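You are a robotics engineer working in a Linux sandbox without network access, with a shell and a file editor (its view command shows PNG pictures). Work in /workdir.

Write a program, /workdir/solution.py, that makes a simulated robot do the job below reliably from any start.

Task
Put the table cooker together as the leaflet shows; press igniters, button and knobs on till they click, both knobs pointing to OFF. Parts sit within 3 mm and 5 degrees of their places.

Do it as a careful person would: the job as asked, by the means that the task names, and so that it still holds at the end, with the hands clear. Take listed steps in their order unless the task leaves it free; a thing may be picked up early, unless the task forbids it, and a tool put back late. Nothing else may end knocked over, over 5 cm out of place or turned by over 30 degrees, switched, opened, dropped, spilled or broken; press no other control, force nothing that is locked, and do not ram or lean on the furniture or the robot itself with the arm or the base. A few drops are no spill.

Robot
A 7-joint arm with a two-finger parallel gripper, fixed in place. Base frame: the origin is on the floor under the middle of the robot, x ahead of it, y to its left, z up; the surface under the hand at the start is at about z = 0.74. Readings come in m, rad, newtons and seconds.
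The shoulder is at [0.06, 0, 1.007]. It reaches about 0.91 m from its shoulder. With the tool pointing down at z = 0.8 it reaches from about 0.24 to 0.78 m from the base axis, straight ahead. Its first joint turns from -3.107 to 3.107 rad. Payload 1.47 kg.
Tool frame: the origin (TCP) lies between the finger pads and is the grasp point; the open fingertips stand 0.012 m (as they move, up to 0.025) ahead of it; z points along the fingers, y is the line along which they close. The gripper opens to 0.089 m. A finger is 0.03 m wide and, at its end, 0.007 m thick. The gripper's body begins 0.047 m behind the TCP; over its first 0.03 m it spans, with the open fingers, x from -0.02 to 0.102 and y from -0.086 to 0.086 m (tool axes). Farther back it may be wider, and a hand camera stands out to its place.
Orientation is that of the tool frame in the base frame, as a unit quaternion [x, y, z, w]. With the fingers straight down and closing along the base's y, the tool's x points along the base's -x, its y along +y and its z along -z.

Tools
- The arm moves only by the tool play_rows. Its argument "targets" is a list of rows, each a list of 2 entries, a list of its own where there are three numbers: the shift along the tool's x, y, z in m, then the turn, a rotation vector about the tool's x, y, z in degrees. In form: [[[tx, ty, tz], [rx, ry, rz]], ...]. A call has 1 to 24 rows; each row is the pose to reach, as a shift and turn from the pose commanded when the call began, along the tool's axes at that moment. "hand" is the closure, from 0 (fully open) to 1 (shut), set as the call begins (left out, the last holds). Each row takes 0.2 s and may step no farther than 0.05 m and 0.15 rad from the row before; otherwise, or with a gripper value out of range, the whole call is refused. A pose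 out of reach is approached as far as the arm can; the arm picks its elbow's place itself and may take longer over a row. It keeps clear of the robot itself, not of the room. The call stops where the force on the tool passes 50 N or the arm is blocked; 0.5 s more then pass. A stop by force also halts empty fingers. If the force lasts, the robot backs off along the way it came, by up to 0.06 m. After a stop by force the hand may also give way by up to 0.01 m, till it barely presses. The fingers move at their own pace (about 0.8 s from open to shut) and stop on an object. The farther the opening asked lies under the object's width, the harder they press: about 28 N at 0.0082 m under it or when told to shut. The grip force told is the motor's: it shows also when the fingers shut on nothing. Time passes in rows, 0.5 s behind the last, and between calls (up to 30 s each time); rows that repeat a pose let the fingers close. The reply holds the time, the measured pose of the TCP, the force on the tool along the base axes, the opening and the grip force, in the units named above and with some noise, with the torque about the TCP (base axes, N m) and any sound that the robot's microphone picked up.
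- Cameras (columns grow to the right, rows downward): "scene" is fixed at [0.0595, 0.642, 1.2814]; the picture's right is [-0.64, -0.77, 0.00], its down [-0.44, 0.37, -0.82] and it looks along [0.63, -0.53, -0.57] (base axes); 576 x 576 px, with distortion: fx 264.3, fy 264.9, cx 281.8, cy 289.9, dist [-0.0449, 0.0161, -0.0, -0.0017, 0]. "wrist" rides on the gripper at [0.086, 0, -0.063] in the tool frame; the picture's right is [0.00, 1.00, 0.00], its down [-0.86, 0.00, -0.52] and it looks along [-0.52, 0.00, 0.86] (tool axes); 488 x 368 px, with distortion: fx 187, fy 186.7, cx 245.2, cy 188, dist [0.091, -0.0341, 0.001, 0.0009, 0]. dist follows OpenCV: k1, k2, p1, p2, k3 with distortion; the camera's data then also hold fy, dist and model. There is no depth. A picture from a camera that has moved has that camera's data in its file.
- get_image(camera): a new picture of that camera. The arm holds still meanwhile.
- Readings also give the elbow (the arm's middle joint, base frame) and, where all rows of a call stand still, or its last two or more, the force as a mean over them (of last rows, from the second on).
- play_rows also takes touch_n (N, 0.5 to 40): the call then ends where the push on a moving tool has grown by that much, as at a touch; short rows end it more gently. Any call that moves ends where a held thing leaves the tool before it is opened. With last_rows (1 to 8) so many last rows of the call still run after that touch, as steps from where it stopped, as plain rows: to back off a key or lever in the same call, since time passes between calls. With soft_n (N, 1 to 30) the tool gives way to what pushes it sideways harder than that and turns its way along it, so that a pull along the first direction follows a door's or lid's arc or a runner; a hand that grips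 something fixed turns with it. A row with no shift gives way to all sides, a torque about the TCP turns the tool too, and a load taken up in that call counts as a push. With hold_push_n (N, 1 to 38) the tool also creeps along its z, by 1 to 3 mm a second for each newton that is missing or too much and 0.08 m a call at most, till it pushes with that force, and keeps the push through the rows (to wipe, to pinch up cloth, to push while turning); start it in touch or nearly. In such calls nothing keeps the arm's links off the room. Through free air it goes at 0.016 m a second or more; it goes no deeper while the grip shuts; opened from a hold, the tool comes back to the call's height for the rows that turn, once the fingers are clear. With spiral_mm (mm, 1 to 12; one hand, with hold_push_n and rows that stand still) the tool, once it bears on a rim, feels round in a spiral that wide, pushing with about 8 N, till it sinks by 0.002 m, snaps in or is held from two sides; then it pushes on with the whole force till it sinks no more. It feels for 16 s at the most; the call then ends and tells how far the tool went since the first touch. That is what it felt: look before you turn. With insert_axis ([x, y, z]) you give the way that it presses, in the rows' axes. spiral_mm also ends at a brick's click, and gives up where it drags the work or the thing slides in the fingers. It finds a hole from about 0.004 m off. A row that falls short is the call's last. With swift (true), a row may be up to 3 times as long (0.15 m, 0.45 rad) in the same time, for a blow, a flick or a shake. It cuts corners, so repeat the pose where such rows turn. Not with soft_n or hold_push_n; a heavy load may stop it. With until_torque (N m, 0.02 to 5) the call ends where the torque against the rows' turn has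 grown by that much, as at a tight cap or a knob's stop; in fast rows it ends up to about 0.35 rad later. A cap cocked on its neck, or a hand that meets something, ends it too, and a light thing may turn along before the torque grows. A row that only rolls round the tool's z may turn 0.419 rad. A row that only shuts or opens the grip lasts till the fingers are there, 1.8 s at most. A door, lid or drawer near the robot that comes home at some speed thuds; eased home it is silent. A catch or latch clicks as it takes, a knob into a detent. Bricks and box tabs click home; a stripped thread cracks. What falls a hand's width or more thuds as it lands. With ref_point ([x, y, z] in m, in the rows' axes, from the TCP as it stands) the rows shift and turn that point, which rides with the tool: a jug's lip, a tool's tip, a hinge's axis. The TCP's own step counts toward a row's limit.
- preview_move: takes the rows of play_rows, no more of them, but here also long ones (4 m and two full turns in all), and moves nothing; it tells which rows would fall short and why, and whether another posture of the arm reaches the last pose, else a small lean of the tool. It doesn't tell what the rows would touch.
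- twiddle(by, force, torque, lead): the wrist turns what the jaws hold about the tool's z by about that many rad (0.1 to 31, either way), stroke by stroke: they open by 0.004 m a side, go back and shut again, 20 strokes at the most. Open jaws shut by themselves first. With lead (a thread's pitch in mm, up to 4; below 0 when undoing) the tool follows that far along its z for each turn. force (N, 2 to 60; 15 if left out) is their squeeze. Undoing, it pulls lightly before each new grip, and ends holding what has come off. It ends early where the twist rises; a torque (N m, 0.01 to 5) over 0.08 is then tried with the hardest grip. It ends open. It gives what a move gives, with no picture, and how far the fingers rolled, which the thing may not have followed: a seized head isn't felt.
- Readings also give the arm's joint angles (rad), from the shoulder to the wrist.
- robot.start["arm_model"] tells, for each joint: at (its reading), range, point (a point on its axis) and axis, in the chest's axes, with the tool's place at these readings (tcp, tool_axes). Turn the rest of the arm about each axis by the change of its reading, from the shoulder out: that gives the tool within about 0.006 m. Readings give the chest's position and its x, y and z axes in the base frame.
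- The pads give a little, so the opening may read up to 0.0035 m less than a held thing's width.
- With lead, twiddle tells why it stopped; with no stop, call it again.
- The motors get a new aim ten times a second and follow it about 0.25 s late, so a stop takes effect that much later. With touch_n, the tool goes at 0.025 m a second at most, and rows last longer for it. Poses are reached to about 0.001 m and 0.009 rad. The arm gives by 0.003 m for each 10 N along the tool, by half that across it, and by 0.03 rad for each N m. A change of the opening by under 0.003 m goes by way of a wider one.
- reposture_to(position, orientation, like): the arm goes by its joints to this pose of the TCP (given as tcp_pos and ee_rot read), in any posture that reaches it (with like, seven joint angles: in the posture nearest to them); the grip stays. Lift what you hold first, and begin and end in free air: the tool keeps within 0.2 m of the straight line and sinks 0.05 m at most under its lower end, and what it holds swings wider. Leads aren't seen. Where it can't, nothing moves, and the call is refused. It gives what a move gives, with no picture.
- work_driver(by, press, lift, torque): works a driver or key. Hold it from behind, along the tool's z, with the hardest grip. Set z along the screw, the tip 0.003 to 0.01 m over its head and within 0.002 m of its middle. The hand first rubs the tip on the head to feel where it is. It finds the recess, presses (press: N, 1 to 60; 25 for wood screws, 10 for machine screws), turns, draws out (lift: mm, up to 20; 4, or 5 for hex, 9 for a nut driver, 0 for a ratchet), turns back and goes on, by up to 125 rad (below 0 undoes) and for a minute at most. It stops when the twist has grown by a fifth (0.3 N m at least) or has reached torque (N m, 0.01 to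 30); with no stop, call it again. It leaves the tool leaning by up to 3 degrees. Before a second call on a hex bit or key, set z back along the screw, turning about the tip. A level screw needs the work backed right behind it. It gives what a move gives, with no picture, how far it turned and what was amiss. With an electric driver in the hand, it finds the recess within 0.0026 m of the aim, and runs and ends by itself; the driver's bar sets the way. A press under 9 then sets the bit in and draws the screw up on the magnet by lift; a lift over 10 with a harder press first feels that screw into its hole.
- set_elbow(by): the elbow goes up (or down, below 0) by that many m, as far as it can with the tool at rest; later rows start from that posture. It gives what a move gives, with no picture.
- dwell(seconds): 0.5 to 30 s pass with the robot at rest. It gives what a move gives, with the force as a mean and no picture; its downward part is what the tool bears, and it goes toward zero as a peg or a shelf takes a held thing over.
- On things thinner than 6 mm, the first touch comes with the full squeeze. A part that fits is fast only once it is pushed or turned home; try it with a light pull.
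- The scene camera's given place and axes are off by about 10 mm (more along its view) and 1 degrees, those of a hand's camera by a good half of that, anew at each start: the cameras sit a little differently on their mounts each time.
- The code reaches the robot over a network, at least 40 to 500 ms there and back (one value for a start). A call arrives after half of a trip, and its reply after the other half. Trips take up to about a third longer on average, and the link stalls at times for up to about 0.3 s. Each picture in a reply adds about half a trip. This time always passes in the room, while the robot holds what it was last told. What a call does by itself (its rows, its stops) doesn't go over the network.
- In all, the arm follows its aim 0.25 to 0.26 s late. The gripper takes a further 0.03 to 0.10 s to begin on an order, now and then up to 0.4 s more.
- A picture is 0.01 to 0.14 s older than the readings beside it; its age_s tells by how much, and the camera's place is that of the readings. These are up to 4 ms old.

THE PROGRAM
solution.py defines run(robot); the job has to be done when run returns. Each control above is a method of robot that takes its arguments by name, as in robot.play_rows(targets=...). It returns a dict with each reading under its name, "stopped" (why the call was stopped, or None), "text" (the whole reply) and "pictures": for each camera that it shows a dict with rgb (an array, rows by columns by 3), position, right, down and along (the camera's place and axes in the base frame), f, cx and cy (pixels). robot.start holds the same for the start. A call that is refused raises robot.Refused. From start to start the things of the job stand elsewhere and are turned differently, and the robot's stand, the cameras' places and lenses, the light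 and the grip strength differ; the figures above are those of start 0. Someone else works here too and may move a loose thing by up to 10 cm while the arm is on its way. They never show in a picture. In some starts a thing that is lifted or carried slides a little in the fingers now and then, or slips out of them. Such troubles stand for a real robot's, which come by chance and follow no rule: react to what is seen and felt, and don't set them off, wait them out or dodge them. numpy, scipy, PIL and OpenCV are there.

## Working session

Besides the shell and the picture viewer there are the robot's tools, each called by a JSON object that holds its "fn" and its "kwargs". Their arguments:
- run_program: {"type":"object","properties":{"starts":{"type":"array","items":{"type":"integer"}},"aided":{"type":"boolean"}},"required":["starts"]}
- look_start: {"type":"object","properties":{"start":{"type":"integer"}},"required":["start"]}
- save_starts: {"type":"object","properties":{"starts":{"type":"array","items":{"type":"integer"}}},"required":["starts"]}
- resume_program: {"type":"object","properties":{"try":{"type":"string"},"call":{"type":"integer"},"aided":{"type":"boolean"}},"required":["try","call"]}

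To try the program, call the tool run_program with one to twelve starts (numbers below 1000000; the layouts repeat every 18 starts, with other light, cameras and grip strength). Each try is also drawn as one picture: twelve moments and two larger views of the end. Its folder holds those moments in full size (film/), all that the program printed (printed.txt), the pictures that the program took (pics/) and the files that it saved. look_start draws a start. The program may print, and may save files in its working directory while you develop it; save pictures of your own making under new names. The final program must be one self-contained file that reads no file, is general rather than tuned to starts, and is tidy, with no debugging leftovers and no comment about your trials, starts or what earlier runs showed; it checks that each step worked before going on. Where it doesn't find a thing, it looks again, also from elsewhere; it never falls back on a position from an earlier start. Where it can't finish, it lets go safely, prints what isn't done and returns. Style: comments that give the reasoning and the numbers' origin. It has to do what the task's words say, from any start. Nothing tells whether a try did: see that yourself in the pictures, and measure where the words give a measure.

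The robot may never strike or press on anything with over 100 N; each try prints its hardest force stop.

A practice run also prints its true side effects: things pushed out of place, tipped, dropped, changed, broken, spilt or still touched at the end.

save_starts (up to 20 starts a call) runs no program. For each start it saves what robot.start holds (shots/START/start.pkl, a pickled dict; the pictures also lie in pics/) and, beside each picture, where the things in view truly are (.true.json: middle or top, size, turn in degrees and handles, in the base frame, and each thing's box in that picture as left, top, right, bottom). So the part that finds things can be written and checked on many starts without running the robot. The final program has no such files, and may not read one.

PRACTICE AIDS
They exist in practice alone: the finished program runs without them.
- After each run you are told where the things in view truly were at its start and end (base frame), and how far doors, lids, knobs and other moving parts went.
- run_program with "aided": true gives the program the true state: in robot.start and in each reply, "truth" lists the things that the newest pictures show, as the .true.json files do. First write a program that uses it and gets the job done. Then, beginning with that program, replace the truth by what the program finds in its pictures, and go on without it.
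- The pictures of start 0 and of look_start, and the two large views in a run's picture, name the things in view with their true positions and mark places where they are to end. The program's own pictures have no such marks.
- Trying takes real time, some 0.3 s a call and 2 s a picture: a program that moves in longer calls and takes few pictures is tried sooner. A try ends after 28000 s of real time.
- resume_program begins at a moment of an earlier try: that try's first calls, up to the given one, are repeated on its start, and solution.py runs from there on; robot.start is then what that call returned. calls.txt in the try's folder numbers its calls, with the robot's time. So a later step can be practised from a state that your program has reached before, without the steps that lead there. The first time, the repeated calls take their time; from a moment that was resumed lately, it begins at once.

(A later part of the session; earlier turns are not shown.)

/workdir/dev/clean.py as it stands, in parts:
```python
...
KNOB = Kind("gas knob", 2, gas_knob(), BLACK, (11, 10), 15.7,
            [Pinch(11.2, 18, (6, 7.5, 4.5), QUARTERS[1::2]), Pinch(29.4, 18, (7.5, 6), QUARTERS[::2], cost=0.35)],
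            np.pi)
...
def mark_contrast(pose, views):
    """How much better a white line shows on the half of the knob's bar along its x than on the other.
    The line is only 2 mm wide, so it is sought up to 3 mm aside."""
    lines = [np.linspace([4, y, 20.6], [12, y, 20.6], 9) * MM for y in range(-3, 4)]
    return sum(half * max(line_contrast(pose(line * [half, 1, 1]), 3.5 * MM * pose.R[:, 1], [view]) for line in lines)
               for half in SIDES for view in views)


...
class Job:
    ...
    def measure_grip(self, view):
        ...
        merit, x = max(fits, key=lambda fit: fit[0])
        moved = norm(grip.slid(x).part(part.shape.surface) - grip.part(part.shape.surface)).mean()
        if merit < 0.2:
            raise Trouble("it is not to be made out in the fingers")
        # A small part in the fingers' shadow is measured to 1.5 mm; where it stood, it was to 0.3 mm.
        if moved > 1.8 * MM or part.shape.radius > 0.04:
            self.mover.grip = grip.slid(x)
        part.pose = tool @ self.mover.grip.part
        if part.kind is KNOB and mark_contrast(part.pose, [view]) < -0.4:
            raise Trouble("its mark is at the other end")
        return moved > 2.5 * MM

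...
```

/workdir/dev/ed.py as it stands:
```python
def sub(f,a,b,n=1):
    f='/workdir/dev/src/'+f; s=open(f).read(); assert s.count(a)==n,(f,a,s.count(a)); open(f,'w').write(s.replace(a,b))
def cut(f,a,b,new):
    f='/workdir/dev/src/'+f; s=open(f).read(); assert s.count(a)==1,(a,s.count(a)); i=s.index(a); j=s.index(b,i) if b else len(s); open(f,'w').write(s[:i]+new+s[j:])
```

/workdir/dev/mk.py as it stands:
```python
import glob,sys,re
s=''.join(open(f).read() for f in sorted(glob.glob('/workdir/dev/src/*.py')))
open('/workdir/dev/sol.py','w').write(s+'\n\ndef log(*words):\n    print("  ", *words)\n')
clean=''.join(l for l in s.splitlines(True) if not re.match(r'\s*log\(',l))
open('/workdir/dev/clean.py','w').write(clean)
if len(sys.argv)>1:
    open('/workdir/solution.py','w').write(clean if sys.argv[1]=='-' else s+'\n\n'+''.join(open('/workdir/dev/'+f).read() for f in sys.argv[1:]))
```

```bash
cd /workdir/dev; cp -r src src_bak12; cat > /tmp/p1.py <<'E'
from ed import *
sub('i_job.py','''        if part.kind is KNOB and mark_contrast(part.pose, [view]) < -0.4:
''','''        # A knob's mark shows between fingers that lie along its bar; from the bar's ends they may hide it.
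        if part.kind is KNOB and grip.width < 0.02 and mark_contrast(part.pose, [view]) < -0.4:
''')
E
PYTHONPATH=. python3 /tmp/p1.py; python3 mk.py; sed -n 620,1010p clean.py
```

```text
        """0 to 1.  The enamel has twice as much red as green and about as much blue as green;
        wood, brass and the yellow board all lack blue."""
        r, g, b = np.moveaxis(cv2.GaussianBlur(self.colour, (0, 0), 0.8) + 8, 2, 0)
        return np.clip((np.log(r / g) - 0.8 * np.abs(np.log(g / b)) - 0.12) / 0.3, 0, 1)


# ------------------------------------------------------------- edge fitting

def seen_edges(shape, pose, view, screens):
    """The edge points of a shape at this pose that the view can see, and their tangents (shape's frame)."""
    points, tangents = shape.edges(pose.local(view.camera.p))
    world = pose(points)
    keep = view.within(view.project(world))
    for screen in [*screens, *([Body(view.hand, view.tool)] if view.mount else [])]:
        keep &= ~screen.hides(world, view.camera.p)
    return points[keep], tangents[keep], keep.mean() if len(keep) else 0.0


def image_normals(view, in_camera, points, tangents):
    pixels = view.lens(in_camera(points))
    along = unit(view.lens(in_camera(points + 0.2 * MM * tangents)) - pixels)
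    return pixels, along[:, ::-1] * [1, -1]


def find_edges(view, pixels, normals, reach):
    """For each pixel, the offset along its normal to the best edge within reach, and whether there is one."""
    steps = np.arange(-np.ceil(2 * reach) - 2, np.ceil(2 * reach) + 3) / 2
    profile = sample(view.tone, pixels[:, None] + steps[:, None] * normals[:, None], cv2.INTER_CUBIC)
    slope, steps = norm(profile[:, 2:] - profile[:, :-2]), steps[1:-1]
    before, peak, after = slope[:, :-2], slope[:, 1:-1], slope[:, 2:]
    merit = np.sqrt(peak) * np.exp(-0.5 * (steps[1:-1] / reach) ** 2) * ((peak >= before) & (peak >= after))
    best = np.arange(len(pixels)), merit.argmax(1)
    before, peak, after = before[best], peak[best], after[best]
    offsets = steps[1:-1][best[1]] + 0.25 * (before - after) / np.minimum(before - 2 * peak + after, -1e-6)
    field = sample(view.field, pixels + np.clip(offsets, -reach, reach)[:, None] * normals)
    parallel = (unit(field) * doubled(normals)).sum(1) > 0.6  # within 27 degrees
    return offsets, (merit[best] > 0) & (peak > 1.5 * view.grain) & parallel


def doubled(normals):
    return np.stack([normals[:, 0] ** 2 - normals[:, 1] ** 2, 2 * normals[:, 0] * normals[:, 1]], -1)


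def fit_edges(shape, views, model, spreads, reaches, screens=()):
    """Fits the parameters x of model(x, view) -> (shape's pose, camera's pose) to the edges in the views.

    x starts at 0 and is held there by the spreads (its standard deviations).  The edges are searched anew
    within each of the reaches (pixels).  Returns x and, for each view, the share of the visible edge
    points that lie on an edge of the picture and the share of the edges that is visible.
    """
    spreads = np.asarray(spreads, float)
    x = np.zeros(len(spreads))

    def in_camera(x, view):
        pose, camera = model(x, view)
        return camera.inverse() @ pose

    for reach in (*reaches, None):
        found, shares = [], []
        for view in views:
            relative = in_camera(x, view)
            points, tangents, visible = seen_edges(shape, view.camera @ relative, view, screens)
            pixels, normals = image_normals(view, relative, points, tangents)
            offsets, good = find_edges(view, pixels, normals, reach or 1.0)
            found.append((view, points[good], (pixels + offsets[:, None] * normals)[good], normals[good]))
            close = np.abs(offsets) < (view.mount.slack if view.mount else SLACK)
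            shares.append(((good & close).sum() / (len(good) + 2), visible))
        if reach is None:
            return x, np.array(shares)

        def misfit(x):
            return np.concatenate([((view.lens(in_camera(x, view)(points)) - pixels) * normals).sum(1)
                                   for view, points, pixels, normals in found])

        errors = misfit(x)
        slopes = np.column_stack([(misfit(x + step) - errors) / 0.01 for step in np.diag(0.01 * spreads)])
        step = np.zeros(len(x))
        for _ in range(4):  # Cauchy weights, so that the edges of other things hardly pull
            weighted = slopes.T / (1 + ((errors + slopes @ step) / (0.3 * reach)) ** 2)
            step = -np.linalg.solve(weighted @ slopes + np.eye(len(x)), weighted @ errors + x / spreads)
        x = x + step * spreads


def fit_pose(shape, pose, views, spreads, reaches, screens=()):
    """Fits the pose of a thing at rest."""
    x, shares = fit_edges(shape, views, lambda x, view: (pose.varied(x), view.camera), spreads, reaches, screens)
    return pose.varied(x), shares


def edge_scores(shape, pose, view, shifts, screens=(), count=90):
    """How well the edges match (about 0 in clutter, up to 1) at each small shift of the pose, and the
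    share of them that is in sight.  The outline is projected once and slid over the picture."""
    points, tangents = shape.edges(pose.local(view.camera.p))
    some = np.linspace(0, len(points) - 1, min(count, len(points))).astype(int)
    points, tangents = points[some], tangents[some]
    clear = np.ones(len(points), bool)
    for screen in screens if len(points) else ():
        clear &= ~screen.hides(pose(points), view.camera.p)
    pixels, normals = image_normals(view, view.camera.inverse() @ pose, points[clear], tangents[clear])
    slopes = (view.project(pose(points[clear]) + MM * np.eye(3)[:, None]) - pixels) / MM
    pixels = pixels + np.tensordot(shifts, slopes, 1)
    free = sample(view.free, pixels, cv2.INTER_NEAREST)
    match = (sample(view.field, pixels) * doubled(normals)).sum(2)
    return (match * free).sum(1) / max(len(points), 1), free.sum(1) / max(len(points), 1)


def best_match(shape, pose, views, shifts, turns=np.zeros((1, 3)), screens=()):
    """The pose with the best match of the edges among these shifts and turns (base axes), and its score."""
    shifts, best = shifts.reshape(-1, 3), (-np.inf, pose)
    middle = pose(shape.bounds[1][2] / 2 * UP)
    for vector in turns:
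        turned = Pose(middle + turn(vector) @ (pose.p - middle), turn(vector) @ pose.R)
        match, seen = np.sum([edge_scores(shape, turned, view, shifts, screens, 160) for view in views], 0)
        scores = match / np.maximum(seen, 0.4)
        if scores.max() > best[0]:
            best = scores.max(), turned.shifted(shifts[scores.argmax()])
    return best[::-1]


def turns_about(axis, span, gap):
    return spread(-span * DEG, span * DEG, gap * DEG)[:, None] * axis


def grid(half_x, half_y, gap):
    x, y = np.meshgrid(spread(-half_x, half_x, gap), spread(-half_y, half_y, gap), indexing="ij")
    return np.stack([x, y, 0 * x], -1)


# ---------------------------------------------------------------------- arm

OPEN = 0.089
GIVE = 0.3 * MM                   # of the arm along the tool, for each newton (given)
ROW_SHIFT, ROW_TURN = 0.04, 0.12  # a little under the limits of a row
ROLL_LIMIT = 2.95                 # of the last joint, 0.1 under its range
BEND_LIMIT = -1.35                # of the wrist joint, 0.3 short of its end
LEVER = 0.3                       # a turn of the tool counts as much as the shift of a point this far from it
STIFF = 0.027                     # an agility under this lies within 0.035 m of a singular posture
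SWING = 0.45                      # the most that a joint may turn in a row; it does 0.25 in the row's time


class Lost(Trouble):
    """The held part has left the fingers."""


class NoWay(Trouble):
    """The arm can't get to a pose; nothing was touched."""


class Bump(Trouble):
    """The arm has met something on a way that was thought to be clear."""


class Hopeless(Trouble):
    """Another go would not help."""


def hand_down(yaw, lean=(0, 0, 0)):
    """The tool pointing down with the camera on the side yaw, then leaned by a level turn vector."""
    return turn(lean) @ spin(yaw) @ np.diag([1.0, -1, -1])


def yaw_and_lean(R):
    lean = align(-UP, R[:, 2])
    return heading((lean.T @ R)[:, 0]), turn_vector(lean)


def jacobian(points, axes, tcp):
    """How the tool shifts and turns with each joint, from the joints' points and axes."""
    return np.hstack([np.cross(axes, tcp - points), LEVER * axes]).T


def twist(angles):
    """How far the upper arm or the forearm is rolled.  Past a quarter turn the arm is on its way into a
    mirrored posture, where its joints soon run against their ends."""
    return max(abs(angles[2]), abs(angles[4]))


class Joints:
    """Foretells the joint angles along a path, from the robot's own model of its arm."""

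    def __init__(self, start):
        model = start["arm_model"]
        self.at, self.axes = np.array(model["at"]), unit(np.array(model["axis"]))
        self.points, self.tool = np.array(model["point"]) + start["chest position"], reported_tool(start)
        self.limits = np.array(model["range"]).T + [[0.04], [-0.04]]

    def place(self, angles):
        """The tool's pose at these angles, a point on each joint's axis, and those axes."""
        frame, points, axes = Pose(), [], []
        for point, axis, R in zip(self.points, self.axes, turn(self.axes * (angles - self.at)[:, None])):
            points.append(frame(point))
            axes.append(frame.R @ axis)
            frame = frame @ Pose(point - R @ point, R)
        return frame @ self.tool, np.array(points), np.array(axes)

    def trace(self, angles, poses):
        """The angles at each of the poses in turn, or None if the arm would fall short or swing round.
        The robot goes from row to row with the least motion of its joints."""
        postures = [angles]
        for goal in poses:
            for _ in range(6):
                tool, points, axes = self.place(angles)
                error = np.concatenate([goal.p - tool.p, LEVER * turn_vector(goal.R @ tool.R.T)])
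                if norm(error) < 2 * MM:
                    break
                J = jacobian(points, axes, tool.p)
                angles = np.clip(angles + J.T @ np.linalg.solve(J @ J.T + 1e-4 * np.eye(6), error), *self.limits)
            if norm(error) > 2 * MM or np.abs(angles - postures[-1]).max() > SWING:
                return None
            postures.append(angles)
        return postures[1:]


class Arm:
    """Moves the tool through poses in the base frame, and knows what the arm can reach."""

    def __init__(self, robot):
        self.robot, self.mount, self.joints, self.clicked = robot, Mount(robot.start), Joints(robot.start), False
        self.take(robot.start)
        points, back = self.joints.points, -self.pose.axis
        self.shoulder, wrist = points[0], points[5] - self.pose.p
        self.hand_length, self.wrist_offset = wrist @ back, norm(np.cross(wrist, back))
        bones = points[3] - points[1], points[5] - points[3]
        self.bones = [norm(bone) for bone in bones]
        self.kinks = [angle_between(bone, self.joints.axes[joint]) for bone, joint in zip(bones, (2, 4))]
        folded = self.joints.place(np.where(np.arange(7) == 3, self.joints.limits[1], self.angles))[1]
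        self.folded = norm(folded[5] - self.shoulder)  # the elbow's range lets the wrist come no nearer
        self.blocks = []  # where the wrist was when something held the arm up

    def take(self, reply):
        self.reply, self.pose = reply, reported_tool(reply)
        self.width, self.push, self.angles = reply["width"], reply["ft_force"][2], np.array(reply["joint angles"])
        self.clicked |= "snap" in str(reply.get("heard"))

    def order(self, control, **arguments):
        try:
            self.take(control(**arguments))
        except self.robot.Refused as refusal:
            raise NoWay(f"the robot refused a move ({refusal})") from None

    def raise_elbow(self):
        """The elbow drifts sideways over time, where it costs reach.  Raising it takes the twist out of the
        upper arm, unless that is near a quarter turn, from where it would go on to a half turn."""
        aside = (self.reply["elbow"] - self.shoulder) @ level(self.bearing(self.wrist(self.pose)[0]) + np.pi / 2)
        if abs(aside) > 0.07 and abs(self.angles[2]) < 1.3 and abs(self.roll(self.pose)) < 2.7:
            with suppress(NoWay):
                self.order(self.robot.set_elbow, by=0.3)

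    def reposture(self, angles):
        pose = self.joints.place(angles)[0]
        self.order(self.robot.reposture_to, position=pose.p.tolist(), like=angles.tolist(),
                   orientation=Rotation.from_matrix(pose.R).as_quat().tolist())

    def bearing(self, p):
        return heading(p - self.shoulder)

    # For choosing among thousands of poses, the arm is taken to lie in one plane with the tool, elbow up.

    def wrist(self, pose):
        """The point on the tool's axis where the wrist's crank sits, and the wrist joint at its other end.
        That points to the shoulder, and so downward once the tool leans outward."""
        crank = pose.p - self.hand_length * pose.axis
        inward = np.cross(pose.axis, np.cross(self.shoulder - 0.15 * UP - crank, pose.axis))
        return crank, crank + self.wrist_offset * unit(inward)

    def arm_plane(self, pose):
        """The axis that the elbow bends about, its place, and the axes of the upper arm and the forearm."""
        (crank, joint), (upper, fore) = self.wrist(pose), self.bones
        line, axis = joint - self.shoulder, np.cross(pose.axis, joint - crank)
        axis = unit(np.cross(line, np.cross(axis, line)))
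        rise = np.arccos(np.clip((upper ** 2 + line @ line - fore ** 2) / (2 * upper * norm(line)), -1, 1))
        lift, *kinks = turn(np.outer([-rise, -self.kinks[0], self.kinks[1]], axis))
        elbow = self.shoulder + upper * lift @ unit(line)
        return axis, elbow, kinks[0] @ unit(elbow - self.shoulder), kinks[1] @ unit(joint - elbow)

    def spare_stretch(self, pose):
        return sum(self.bones) - norm(self.wrist(pose)[1] - self.shoulder)

    def spare_fold(self, pose):
        return norm(self.wrist(pose)[1] - self.shoulder) - self.folded

    def spare_reach(self, pose):
        """How much farther out or in the hand could go.  The arm keeps the tool's axis 0.18 m from the
        shoulder (given: 0.24 m from the base's axis), and the camera must stay clear of its first link."""
        near = min(norm((pose(point) - self.shoulder)[:2]) - room for point, room in
                   ((np.zeros(3), 0.175), (-self.hand_length * UP, 0.18), (np.array([0.1, 0, -0.07]), 0.12)))
        return min(self.spare_stretch(pose), near)

    def agility(self, pose):
        """The least singular value of the arm's Jacobian; 0.12 is usual.  Near 0 a tiny move makes the
        joints swing round, and the tool strays by centimetres meanwhile."""
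        (crank, joint), (axis, elbow, upper, fore) = self.wrist(pose), self.arm_plane(pose)
        axes = np.array([UP, unit(np.cross(UP, upper)), upper, axis, fore, axis, pose.axis])
        points = np.array([self.shoulder] * 3 + [elbow, joint, joint, crank])
        return np.linalg.svd(jacobian(points, axes, pose.p), compute_uv=False)[-1]

    def bend(self, pose):
        """The wrist joint's angle."""
        axis, _, _, fore = self.arm_plane(pose)
        return np.arctan2(np.cross(fore, pose.axis) @ axis, fore @ pose.axis)

    def roll(self, pose):
        """The last joint's angle."""
        crank, joint = self.wrist(pose)
        return -heading((crank - joint) @ pose.R)

    def links(self, pose, angles=None):
        """Points along the wrist and the forearm; these are up to 0.055 m thick around them."""
        crank, joint = self.wrist(pose)
        forearm = [joint, self.arm_plane(pose)[1]] if angles is None else self.joints.place(angles)[1][[5, 3]]
        corners = [pose.p - 0.16 * pose.axis, crank - 0.03 * pose.axis, *forearm]
        return np.vstack([np.linspace(a, b, 5) for a, b in zip(corners[:-1], corners[1:])])

    def between(self, start, goal, roll, step=ROW_SHIFT):
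        """Rows on the line from start to goal, turning the way round that keeps the last joint (at roll to
        begin with) within its range."""
        (yaw, lean), (goal_yaw, goal_lean) = yaw_and_lean(start.R), yaw_and_lean(goal.R)
        turned = wrap(goal_yaw - yaw)
        expected = wrap(self.bearing(goal.p) - self.bearing(start.p)) + roll - self.roll(goal)
        if abs(turned) > 0.3 or abs(self.roll(goal)) < 2.7:
            turned = expected + wrap(turned - expected)
        count = max(1, int(np.ceil(max(norm(goal.p - start.p) / step,
                                       (abs(turned) + norm(goal_lean - lean)) / ROW_TURN))))
        # The lean goes round with the yaw, so that a level part in a leaning hand stays level.
        goal_lean = spin(-turned) @ goal_lean
        return [Pose(start.p + t * (goal.p - start.p),
                     spin(t * turned) @ hand_down(yaw, lean + t * (goal_lean - lean)))
                for t in np.arange(1, count + 1) / count]

    def rows_to(self, goal, step=ROW_SHIFT):
        return self.between(self.pose, goal, self.angles[6], step)

    def play(self, poses, **options):
        """One call.  Rows count from the commanded pose, which lies within a millimetre of the measured one."""
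        rows = [[self.pose.local(pose.p).tolist(), (turn_vector(self.pose.R.T @ pose.R) / DEG).tolist()]
                for pose in poses]
        self.order(self.robot.play_rows, targets=rows, **options)
        stopped = self.reply["stopped"] or ""
        if "left the tool" in stopped:
            raise Lost("it slipped out of the fingers")
        return stopped

    def follow(self, poses, **options):
        """Plays a path through free air.  If something is in the way after all, the tool goes back three rows."""
        path = [self.pose, *poses]
        for first in range(0, len(poses), 24):
            piece = poses[first:first + 24]
            if stopped := self.play(piece, **options):
                if "blocked" in stopped:
                    self.blocks.append(self.wrist(self.pose)[0])
                reached = np.argmin([apart(pose, self.pose) for pose in path])
                self.play(self.rows_to(path[max(reached - 3, 0)])[:24])
                raise Bump(f"the arm was stopped on its way ({stopped.split(';')[0]})")
            if apart(piece[-1], self.pose) > 0.012:
                raise NoWay("the arm fell short of its aim")

    def shift(self, by, step=ROW_SHIFT, **options):
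        """A straight move without any turn: the wrist joints stick and jump when asked for tiny turns."""
        count = int(np.clip(np.ceil(norm(by) / step), 1, 24))
        return self.play([self.pose.shifted(by * (k + 1) / count) for k in range(count)], **options)

    def settle(self, p, tolerance=0.4 * MM):
        for _ in range(4):
            if norm(p - self.pose.p) < tolerance:
                break
            self.shift(p - self.pose.p)

    def set_hand(self, width):
        return self.play([self.pose], hand=closure(width))

    def look(self):
        return View(self.robot.get_image(camera="wrist")["pictures"]["wrist"], self.mount, self.reply)

    def look_scene(self):
        return View(self.robot.get_image(camera="scene")["pictures"]["scene"])


def apart(a, b):
    """The way from one pose of the tool to another, as a point up at the wrist may go it."""
    return norm(a.p - b.p) + 0.2 * norm(turn_vector(a.R @ b.R.T))


def closure(width):
    return float(np.clip(1 - width / OPEN, 0, 1))


# ------------------------------------------------------------------ the table

@lru_cache(maxsize=None)
def hand_points(millimetres):
    """Points on the hand at this opening: close together on the fingers, farther apart behind them."""
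```

```bash
cd /workdir/dev; sed -n 1010,1460p clean.py
```

```text
    """Points on the hand at this opening: close together on the fingers, farther apart behind them."""
    shape = gripper_shape(millimetres * MM)
    return np.vstack([solid.surface((5 if solid.high[2] > -0.01 else 12) * MM) for solid in shape.solids])


class Part(Body):
    """A part where it was last seen, with the views that show it there and how well they do."""

    def __init__(self, kind, pose, views=(), score=0.0):
        super().__init__(kind.shape, pose)
        self.kind, self.views, self.score, self.seat, self.inspected = kind, list(views), score, None, False

    @property
    def middle(self):
        return self.pose(self.shape.height / 2 * UP)

    def overlaps(self, other):
        """Two sightings that run well into each other can't both be true."""
        if other.shape.radius < self.shape.radius:
            return other.overlaps(self)
        if self.shape.radius > 0.04:
            return other.clearance(self.pose(self.kind.face)) < 0 or norm(other.pose.p - self.pose.p) < 0.08
        spine = self.pose(np.outer([0.1, 0.5, 0.9], self.shape.height * UP))
        return other.clearance(spine) < 0.7 * self.shape.radius or norm(other.pose.p - self.pose.p) < 0.015


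class Table:
    """What is known to stand on the table."""

    def __init__(self):
        self.z, self.cooker, self.leaflet, self.boards, self.parts = TABLE_Z, None, None, [], []
        self.grey = None   # the bare table's colour in this light
        self.frame = None  # the cooker's pose when it was first seen

    @property
    def fixtures(self):
        return [body for body in (self.cooker, self.leaflet) if body]

    def screens(self, *skip):
        """What may hide a part."""
        return [body for body in self.fixtures + self.parts if body not in skip]

    def clearance(self, points, skip=(), enough=0.03):
        """The least distance from the points to anything here, as far as it is under enough."""
        room = min(points[:, 2].min() - self.z, self.leaflet.clearance(points, enough) if self.leaflet else enough)
        low = points[points[:, 2] < self.z + 0.095 + enough]  # all else stays under the top of a fitted pan support
        if len(low):
            middle, size = (low.min(0) + low.max(0)) / 2, norm(np.ptp(low, axis=0)) / 2 + enough
            for body in [self.cooker, *self.boards, *self.parts]:
                if body not in skip and norm(body.pose.p - middle) < size + body.shape.radius + 0.02:
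                    room = min(room, body.clearance(low, max(room, MM)))
        return room

    def rim_room(self, points):
        """How far the points keep within the table's sides and back, where walls may stand.  The table is
        1.33 m wide and reaches 0.6 m behind the cooker, which stands in the middle of its width."""
        x, y, _ = self.frame.local(points).T
        return min(0.6 - x.max(), 0.665 - np.abs(y).max())

    def resting(self, points, foot):
        """Origins and axes of things with this foot that stand under the points: flat on the table or on
        a board, or tilted with one side on a board's edge."""
        z, axes = np.full(len(points), self.z), np.tile(UP, (len(points), 1))
        for board in self.boards:
            local = board.pose.local(points) * [1, 1, 0]
            outward = (local - np.clip(local, *board.shape.bounds)) @ board.pose.R.T
            gap = norm(outward)
            tilt = np.arctan2(BOARD_HEIGHT, gap + foot) * ((gap > 0) & (gap < foot))
            z += np.where(gap == 0, BOARD_HEIGHT, foot * np.sin(tilt))
            axes += unit(outward) * np.tan(tilt)[:, None]
        return np.column_stack([points[:, :2], z]), unit(axes)

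    def heights(self, points, bodies):
        """The height of what lies under each point: the table, a board or one of these bodies."""
        return np.max([np.full(len(points), self.z)]
                      + [body.heights(points) for body in self.boards + bodies if body is not self.leaflet], 0)

    def likeness(self, shades, colour, light=LIGHT):
        """How well these shades agree with a colour, from 0 to 1, in the light of this range that suits best.
        Nothing is too bright to be white."""
        off = shades - self.grey - colour[0]
        off[..., 0] -= np.clip(off[..., 0], light[0], np.inf if colour is WHITE else light[1])
        return np.exp(-0.5 * ((off / colour[1]) ** 2).sum(-1))

    def light(self, shades):
        """The range of the light in which these shades of the table or a board were seen."""
        off = shades[:, None] - self.grey - GROUNDS
        ground = off[norm(off[..., 1:]) < 0.12, 0]
        return np.clip(np.percentile(ground, (35, 65)), *LIGHT) if len(ground) > 4 else LIGHT


class Mover:
    """Takes the hand, and what it holds, from place to place without touching anything."""

    def __init__(self, arm, table):
        self.arm, self.table = arm, table
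        self.held, self.grip = None, None  # the part in the hand, and how it is held

    def room(self, pose, width, skip=(), angles=None):
        """The least gap between the arm at this pose and the things on and around the table."""
        table, hand, links = self.table, pose(hand_points(round(width / MM))), self.arm.links(pose, angles)
        return min(table.clearance(hand, skip), table.clearance(links, skip, 0.09) - 0.06,
                   table.rim_room(hand), table.rim_room(links) - 0.08,
                   *(norm(self.arm.wrist(pose)[0] - block) - 0.04 for block in self.arm.blocks))

    def free_room(self, pose, angles=None):
        room = self.room(pose, self.arm.width, [self.held], angles)
        if self.held:
            room = min(room, self.table.clearance((pose @ self.grip.part)(self.held.shape.surface), [self.held]))
        return room

    def reaches(self, pose, spare=0.012):
        arm = self.arm
        return (arm.spare_reach(pose) > spare and arm.spare_fold(pose) > spare / 4 and abs(arm.roll(pose)) < ROLL_LIMIT
                and arm.bend(pose) > BEND_LIMIT and arm.agility(pose) > STIFF)

    def lifted(self, pose, z):
        """The pose at a height of at least z, drawn in as far as the arm's reach then asks."""
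        if pose.p[2] >= z:
            return pose
        pose = pose.raised(z - pose.p[2])
        return pose.shifted(1.2 * min(self.arm.spare_stretch(pose) - 5 * MM, 0) * level(self.arm.bearing(pose.p)))

    def ways(self, goal):
        """The corners of ways to the goal, the lowest first: straight, over the top, by way of the cooker's
        middle, or by way of a place farther out, where the hand can lean over without the wrist flipping."""
        arm, start = self.arm, self.arm.pose
        for z in min(start.p[2], goal.p[2]) + np.array([0, 0.03, 0.06, 0.09, 0.13, 0.18, 0.25]):
            first, last = self.lifted(start, z), self.lifted(goal, z)
            yield first, last, goal
            direct = arm.between(first, last, arm.angles[6])
            middle = np.array([*self.table.cooker.pose.p[:2], max(z, self.table.z + 0.15)])
            yield first, Pose(middle, direct[len(direct) // 2].R), last, goal
            if max(angle_between(pose.axis, -UP) for pose in (start, goal)) > 25 * DEG:
                leaning = max((first, last), key=lambda pose: pose.axis[2])
                out = 0.12 * level(arm.bearing(leaning.p))
                yield first, Pose(leaning.p + out, first.R), Pose(leaning.p + out, last.R), last, goal

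    def rows_through(self, corners):
        """The rows through these corners and the joint angles at each, or nothing if the arm can't follow."""
        arm = self.arm
        path, postures = [arm.pose], [arm.angles]
        for corner in corners:
            if apart(corner, path[-1]) > MM or corner is corners[-1]:
                # The arm lags by a quarter of a second: a repeated row keeps it from cutting the corner.
                rows = arm.between(path[-1], corner, postures[-1][6]) + [corner] * (corner is not corners[-1])
                if not (traced := arm.joints.trace(postures[-1], rows)):
                    return [], []
                path, postures = path + rows, postures + traced
        return path[1:], postures[1:]

    def route(self, goal, most_twist):
        """The first of the ways that is clear; near its ends it may be as tight as these are."""
        arm = self.arm
        start_room, least = self.free_room(arm.pose, arm.angles), min(0, arm.spare_reach(arm.pose) - 2 * MM)
        for corners in self.ways(goal):
            path, postures = self.rows_through(corners)
            if not path or twist(postures[-1]) > most_twist or min(map(arm.spare_reach, path)) < least:
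                continue
            ends = (arm.pose, start_room), (goal, max(self.free_room(goal, postures[-1]), 0))
            # Where a joint turns fast, the tool strays from its line.
            margins = 0.015 + 0.07 * np.maximum(np.abs(np.diff([arm.angles, *postures], axis=0)).max(1) - 0.25, 0)
            for end, room in ends:
                margins = np.minimum(margins, [room - MM + 0.3 * norm(pose.p - end.p) for pose in path])
            if all(self.free_room(pose, angles) > margin for pose, angles, margin in zip(path, postures, margins)):
                return path
        raise NoWay("there is no clear way for the arm")

    def untwist(self):
        """Brings the arm back to a plain posture, which the robot does by a wide swing of its own choosing.
        So it is done 0.25 m or more over the table's near side, as far as the hand can get there.  Returns
        whether the robot found such a swing."""
        arm, bearing = self.arm, self.arm.bearing(self.table.cooker.pose.p)
        for shoulder, elbow in ((-0.5, 2.4), (-0.5, 2.0), (-0.2, 1.7)):
            plain = np.array([bearing, shoulder, 0, elbow, 0, np.pi - shoulder - elbow, 0])
            try:
                arm.follow(self.route(arm.joints.place(plain)[0], np.inf))
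            except NoWay:
                arm.shift(self.lifted(arm.pose, self.table.z + 0.3).p - arm.pose.p, 0.02, touch_n=8)
            with suppress(NoWay):
                arm.reposture(plain)
                return True
        return False

    def travel(self, goal, **options):
        """The arm is untwisted if it finds no way otherwise, and with an empty hand already as a precaution.
        A way may twist it by 1.9 rad, or a little more than it is, unless there is no help for that."""
        arm = self.arm
        arm.raise_elbow()
        if not self.held and (abs(arm.angles[2]) > 1.1 or abs(arm.angles[4]) > 1.6):
            self.untwist()
        try:
            path = self.route(goal, max(1.9, twist(arm.angles) + 0.3))
        except NoWay:
            if twist(arm.angles) < 0.5:
                raise
            path = self.route(goal, 1.9 if self.untwist() else np.inf)
        arm.follow(path, **options)

    def viewpoints(self, target, distance, slant, side):
        """Poses from which the hand camera sees the target past the fingers, the best first.  The line of
        sight should slant so much from the vertical, with the camera turned by side from straight outward."""
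        camera, bearing, options = self.arm.mount.camera.p, self.arm.bearing(target), []
        for swing, lean, inward in itertools.product(np.array([0, 30, -30, 60, -60, 90, -90, 120, -120]) * DEG,
                                                     np.array([0, 15, 30, 45, 58]) * DEG,
                                                     np.array([5, 18, 31]) * DEG):
            # The picture spans from 13 degrees outside the tool's axis to the fingertips, 45 degrees inside.
            R = hand_down(bearing + swing, -lean * level(bearing + swing + np.pi / 2))
            pose = Pose(target - R @ (distance * np.array([-np.sin(inward), 0, np.cos(inward)]) + camera), R)
            cost = abs(abs(lean - inward) - slant) + 0.2 * lean + 0.3 * abs(inward - 25 * DEG)
            options.append((cost + (0.4 if side else 0.15) * abs(swing - side), pose))
        for _, pose in sorted(options, key=lambda option: option[0]):
            if self.reaches(pose) and self.free_room(pose) > 0.02 and self.in_sight(target, pose):
                yield pose

    def in_sight(self, target, pose):
        return not any(body.hides(target[None], pose(self.arm.mount.camera.p))[0] for body in self.table.fixtures)

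    def look_at(self, target, distance, slant=0.0, side=0.0):
        """A picture of the target from about this distance, or None if the arm can't take one."""
        for farther in (0, 0.05, 0.1):
            for pose in itertools.islice(self.viewpoints(target, distance + farther, slant, side), 3):
                with suppress(NoWay):
                    self.travel(pose)
                    return self.arm.look()
        return None

    def close_ups(self, target, distance):
        """Pictures of the target from both sides, which tell its height, and from above."""
        ways = np.array([(30, 60), (10, 0), (30, -60)]) * DEG
        return [view for view in (self.look_at(target, distance, *way) for way in ways) if view]


# ------------------------------------------------ finding the cooker and the leaflet

def mean_at(views, points, image, screens=()):
    """The mean of image(view), stretched from -1 to 1, over the views that show each point; 0 where none does."""
    total = count = 0
    for view in views:
        seen = view.sees(points, screens)
        total, count = total + seen * (2 * sample(image(view), view.project(points)) - 1), count + seen
    return total / np.maximum(count, 1)


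def red_at(views, points):
    return mean_at(views, points, lambda view: view.redness)


PATCH_GAP = 6 * MM
FLAT = (0.01, 0.01, 1e-5, 1e-5, 1e-5, 0.05)  # the spreads of a pose that lies flat at a known height


def spot_patch(values, shape, yaws, holes=lambda x, y: False):
    """For each yaw, how well the values on the ground grid fit (up to 1) a patch of the shape's size."""
    half = np.abs(shape.bounds[0][:2])
    for yaw in yaws:
        local = grid(0.24, 0.24, PATCH_GAP) @ spin(yaw)[:, :2]
        inside = (np.abs(local) < half).all(2) & ~np.array(holes(local[..., 0] / MM, local[..., 1] / MM))
        rest = (np.abs(local) < half + 0.025).all(2) & ~inside
        template = (inside / inside.sum() - rest / rest.sum()) / 2
        yield yaw, cv2.filter2D(values.astype(np.float32), -1, template, borderType=cv2.BORDER_CONSTANT)


def spot_cooker(views, z):
    """The cooker's rough pose, from the red of its top plate, and how well that fits (up to 1)."""
    ground, best = grid(0.9, 0.9, PATCH_GAP) + z * UP, (-1, None)
    for yaw, scores in spot_patch(red_at(views, ground), COOKER, np.arange(0, 360, 3) * DEG,
                                  lambda x, y: np.hypot(x - WELL_X, abs(y) - WELL_Y) < 47):
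        scores[ground @ level(yaw) < 0] = -1  # its knobs face whoever is to work at it
        if scores.max() > best[0]:
            best = scores.max(), Pose(ground.reshape(-1, 3)[scores.argmax()], spin(yaw))
    return best[::-1]


def cooker_in(view, rough):
    """The cooker's pose as one uncalibrated view shows it.  The camera's place is least sure along its
    view, so distances up to 30 mm either way are tried."""
    shifts, turns, toward = grid(0.03, 0.03, 1.5 * MM), turns_about(UP, 4.5, 1.5), unit(view.camera.p - rough.p)
    matches = [best_match(COOKER, rough.shifted(by * toward), [view], shifts, turns)
               for by in spread(-0.03, 0.03, 6 * MM)]
    fits = [fit_pose(COOKER, pose, [view], [0.01] * 3 + [0.03] * 3, (5, 3, 2, 1.5))
            for pose, _ in sorted(matches, key=lambda match: -match[1])[:3]]
    return max(fits, key=lambda fit: fit[1][0, 0])[0]


def calibrate(mount, views, rough):
    """Finds the hand camera's true place on the tool, together with the cooker's pose, from views of the
    cooker with the hand turned and leaned in several ways.  Returns that pose, or None if a view doesn't fit."""
    mount.match_readings(views)
    corners, outlines = COOKER.points[::20], []
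    for view in views:
        view.update()
        outlines.append(view.project(cooker_in(view, rough)(corners)))

    def model(x, view):
        return rough.varied(np.array([*x[:3], 0, 0, x[3]])), view.tool @ mount.reported.varied(x[4:])

    spreads = np.array([0.05, 0.05, 0.01, 0.1] + [0.01] * 3 + [0.02] * 3)

    def misfit(x):
        gaps = [(view.lens((model(x, view)[1].inverse() @ model(x, view)[0])(corners)) - pixels)[view.within(pixels)]
                for view, pixels in zip(views, outlines)]
        return np.concatenate([np.vstack(gaps).ravel(), x / spreads])

    first = least_squares(misfit, np.zeros(10), x_scale=spreads, loss="cauchy", f_scale=2).x
    x, shares = fit_edges(COOKER, views, lambda x, view: model(first + x, view), spreads, (3, 2, 1.5, 1, 1))
    if shares[:, 0].min() < 0.45:
        return None
    pose, mount.error, scatter = model(first + x, views[0])[0], (first + x)[4:], []
    for view in views:
        view.update()
        points, tangents, _ = seen_edges(COOKER, pose, view, ())
        offsets, good = find_edges(view, *image_normals(view, view.camera.inverse() @ pose, points, tangents), 2)
        scatter += list(np.abs(offsets[good]))
    mount.slack = np.clip(2 * np.percentile(scatter, 80), SLACK, 1.1)  # a blurred picture's edges scatter more
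    return pose


def spot_leaflet(views, cooker):
    """The leaflet's rough pose behind the cooker, by its red drawings and the paper between them, or None."""
    paper = [(s, h) for s in (100, 0, -100) for h in (174, 262)] + [(0, 130), (0, 218)]
    red, white = (np.array([(0, s + aside, h) for s, h in spots for aside in (-12, 12)]) @ LEAFLET_LEAN.T * MM
                  for spots in (DRAWINGS, paper))
    feet, best = cooker(grid(0.11, 0.16, 0.01).reshape(-1, 1, 3) + [0.24, 0, -COOKER_HEIGHT]), (0.25, None)
    for yaw in np.arange(-18, 19, 3) * DEG:
        R = spin(yaw) @ cooker.R
        scores = red_at(views, feet + red @ R.T).mean(1) - red_at(views, feet + white @ R.T).mean(1)
        if scores.max() > best[0]:
            best = scores.max(), Pose(feet[scores.argmax(), 0], R)
    return best[1]


def fit_leaflet(views, table):
    screens = [table.cooker]
    pose = best_match(LEAFLET, table.leaflet.pose, views, grid(0.03, 0.03, 2 * MM), turns_about(UP, 6, 1), screens)[0]
    table.leaflet.pose = fit_pose(LEAFLET, pose, views, FLAT, (3, 2, 1.5), screens)[0]


def table_grey(views, table):
    """The bare table's shades: the median of the least coloured third of what lies around the cooker."""
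    ground = table.cooker.pose(grid(0.22, 0.5, 0.01) - COOKER_HEIGHT * UP)
    shades = np.vstack([sample(view.shades, view.project(ground))[view.sees(ground, table.fixtures) > 0]
                        for view in views])
    return np.median(shades[np.argsort(norm(shades[:, 1:]))[:len(shades) // 3]], 0)


def find_boards(views, table):
    """The green and the yellow board, as far as they are there."""
    ground = table.cooker.pose(grid(0.42, 0.66, PATCH_GAP) + (BOARD_HEIGHT - COOKER_HEIGHT) * UP)
    for colour in BOARD_COLOURS:
        values = mean_at(views, ground, lambda view: table.likeness(view.shades, colour, (0, 0)).astype(np.float32),
                         table.fixtures)
        yaw, scores = max(spot_patch(values, BOARD, np.arange(0, 180, 2) * DEG), key=lambda s: s[1].max())
        if scores.max() > 0.2:
            pose = Pose(ground.reshape(-1, 3)[scores.argmax()] - BOARD_HEIGHT * UP, spin(yaw) @ table.cooker.pose.R)
            pose = best_match(BOARD, pose, views, grid(0.012, 0.012, MM), turns_about(UP, 2, 0.5), table.fixtures)[0]
            yield Body(BOARD, fit_pose(BOARD, pose, views, FLAT, (2, 1.5, 1), table.fixtures)[0])


# ------------------------------------------------------------ finding the parts

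PLAUSIBLE, SURE = 0.27, 0.45  # a true part scores from 0.35 up, shadows and the table's rim mostly under 0.25


def best_views(views, point, screens, count):
    """The views that show the point nearest and most from above."""
    def nearness(view):
        return unit(view.camera.p - point)[2] / norm(view.camera.p - point)

    views = sorted(views, key=nearness, reverse=True)[:count + 3]
    merits = np.array([nearness(view) * view.sees(point + grid(0.012, 0.012, 0.024), screens).mean() for view in views])
    return [views[i] for i in np.argsort(-merits)[:count] if merits[i] > 0.45 * merits.max()]


def colour_match(kind, pose, views, table, screens):
    """How much of the part's face has the right colour, from 0 to 1; highlights may spoil half of it.
    The table around the part tells how deep a shadow lies on it."""
    around = pose(kind.shape.height / 2 * UP) + (kind.shape.radius + 7 * MM) * level(ALL_ROUND)
    around[:, 2] = table.heights(around, []) + MM
    matches = []
    for view in views:
        own, ground = (sample(view.shades, view.project(points))[view.sees(points, hiding) > 0] for points, hiding
                       in ((kind.coloured(pose), screens), (around, [*screens, Body(kind.shape, pose)])))
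        matches += list(table.likeness(own, kind.colour, table.light(ground)))
    return np.percentile(matches, 65) if matches else 0.0


def fallen_poses(kind, area, table, screens):
    """For each attitude in which a fallen part may rest, its origins and axes when it is let down on the
    points of the area's grid.  It stays tilted only on uneven ground; elsewhere the origin is not a number."""
    gap = norm(area[1, 0] - area[0, 0])
    rim = int(np.hypot(kind.shape.radius, kind.shape.height) / gap) + 1
    wider = np.pad(area, ((rim, rim), (rim, rim), (0, 0)), "reflect", reflect_type="odd")
    ground = table.heights(wider.reshape(-1, 3), screens).reshape(wider.shape[:2])
    size = 2 * int(kind.shape.radius / gap) + 3
    even = (ndimage.maximum_filter(ground, size) == ndimage.minimum_filter(ground, size))[rim:-rim, rim:-rim]
    steps = np.array([area[1, 0] - area[0, 0], area[0, 1] - area[0, 0]]).T / gap ** 2
    middle = kind.shape.height / 2 * UP
    for tilt, count in ([(0, 1), (9, 6), (18, 10), (28, 12)] + [(42, 16), (58, 20), (74, 20), (90, 24)] * kind.small
                        + [(180, 1)] * (kind in BODIES + CAPS)):
        for yaw in np.arange(count) * 2 * np.pi / count:
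            R = turn(tilt * DEG * level(yaw))
            # A disc on its edge may be wedged in a gap that the grid is too coarse for, so it counts as thinner.
            squeeze = [1, 1, 0.4 if kind.disc and tilt > 60 else 1]
            points, z = (kind.round_shape.surface - middle) * squeeze @ R.T, np.zeros(area.shape[:2])
            for (i, j), low in zip(np.round(points @ steps).astype(int) + rim, points[:, 2]):
                z = np.maximum(z, ground[i:i + z.shape[0], j:j + z.shape[1]] - low)
            z[even & (tilt % 90 > 0)] = np.nan
            origins = np.column_stack([area.reshape(-1, 3)[:, :2], z.ravel()]) - R @ middle
            yield origins, np.tile(R[:, 2], (len(origins), 1))


def edge_map(kind, origins, axes, tiles, table):
    """How well the edges fit a part of this kind at each of these origins and axes.  Within a tile,
    those with nearly the same axis and height share one outline."""
    scores = np.zeros(len(origins))
    keys = np.round(np.column_stack([axes[:, :2] / 0.09, (origins[:, 2] - table.z) / 0.03])) @ [1, 100, 10000]
    for members, views in tiles:
        for key in np.unique(keys[members][np.isfinite(keys[members])]):
            group = members[keys[members] == key]
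            R = align(UP, axes[group].mean(0))
            face = origins[group, None] + kind.coloured(Pose(R=R))[::len(kind.face) // 4]
            shades = np.hstack([sample(view.shades, view.project(face)) for view in views[:2]])  # one may glare
            group = group[table.likeness(shades, kind.colour).max(1) > 0.12]
            if len(group):
                pose = Pose(origins[group].mean(0), R)
                match, seen = np.sum([edge_scores(kind.round_shape, pose, view, origins[group] - pose.p, (), 50)
                                      for view in views], 0)
                scores[group] = match / (seen + 0.4)
    return scores


def rests_flat(kind, pose, table, screens):
    """Whether the ground under the part's middle is the highest under it, and it rests on that ground.
    A pan support needs even ground under all of its feet."""
    middle = pose(kind.shape.height / 2 * UP)
    inner, outer = (table.heights(middle + r * level(ALL_ROUND), screens)
                    for r in (0.35 * kind.foot, kind.foot + 2 * MM))
    lowest = pose(kind.shape.surface)[:, 2].min()
    return ((outer if kind is SUPPORT else inner).min() > max(inner.max(), outer.max()) - 0.1 * MM
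            and abs(lowest - inner.max()) < 2.5 * MM and abs(wrap(pose.tilt, np.pi / 2)) < 3 * DEG)


def laid_flat(kind, pose, table, screens):
    """A lying part's pose, made level and let down to the ground under its middle."""
    middle = pose(kind.shape.height / 2 * UP)
    middle[2] = table.heights(middle[None], screens)[0] + kind.shape.radius
    R = align(pose.axis, level(heading(pose.axis))) @ pose.R
    return Pose(middle - kind.shape.height / 2 * R[:, 2], R)
```

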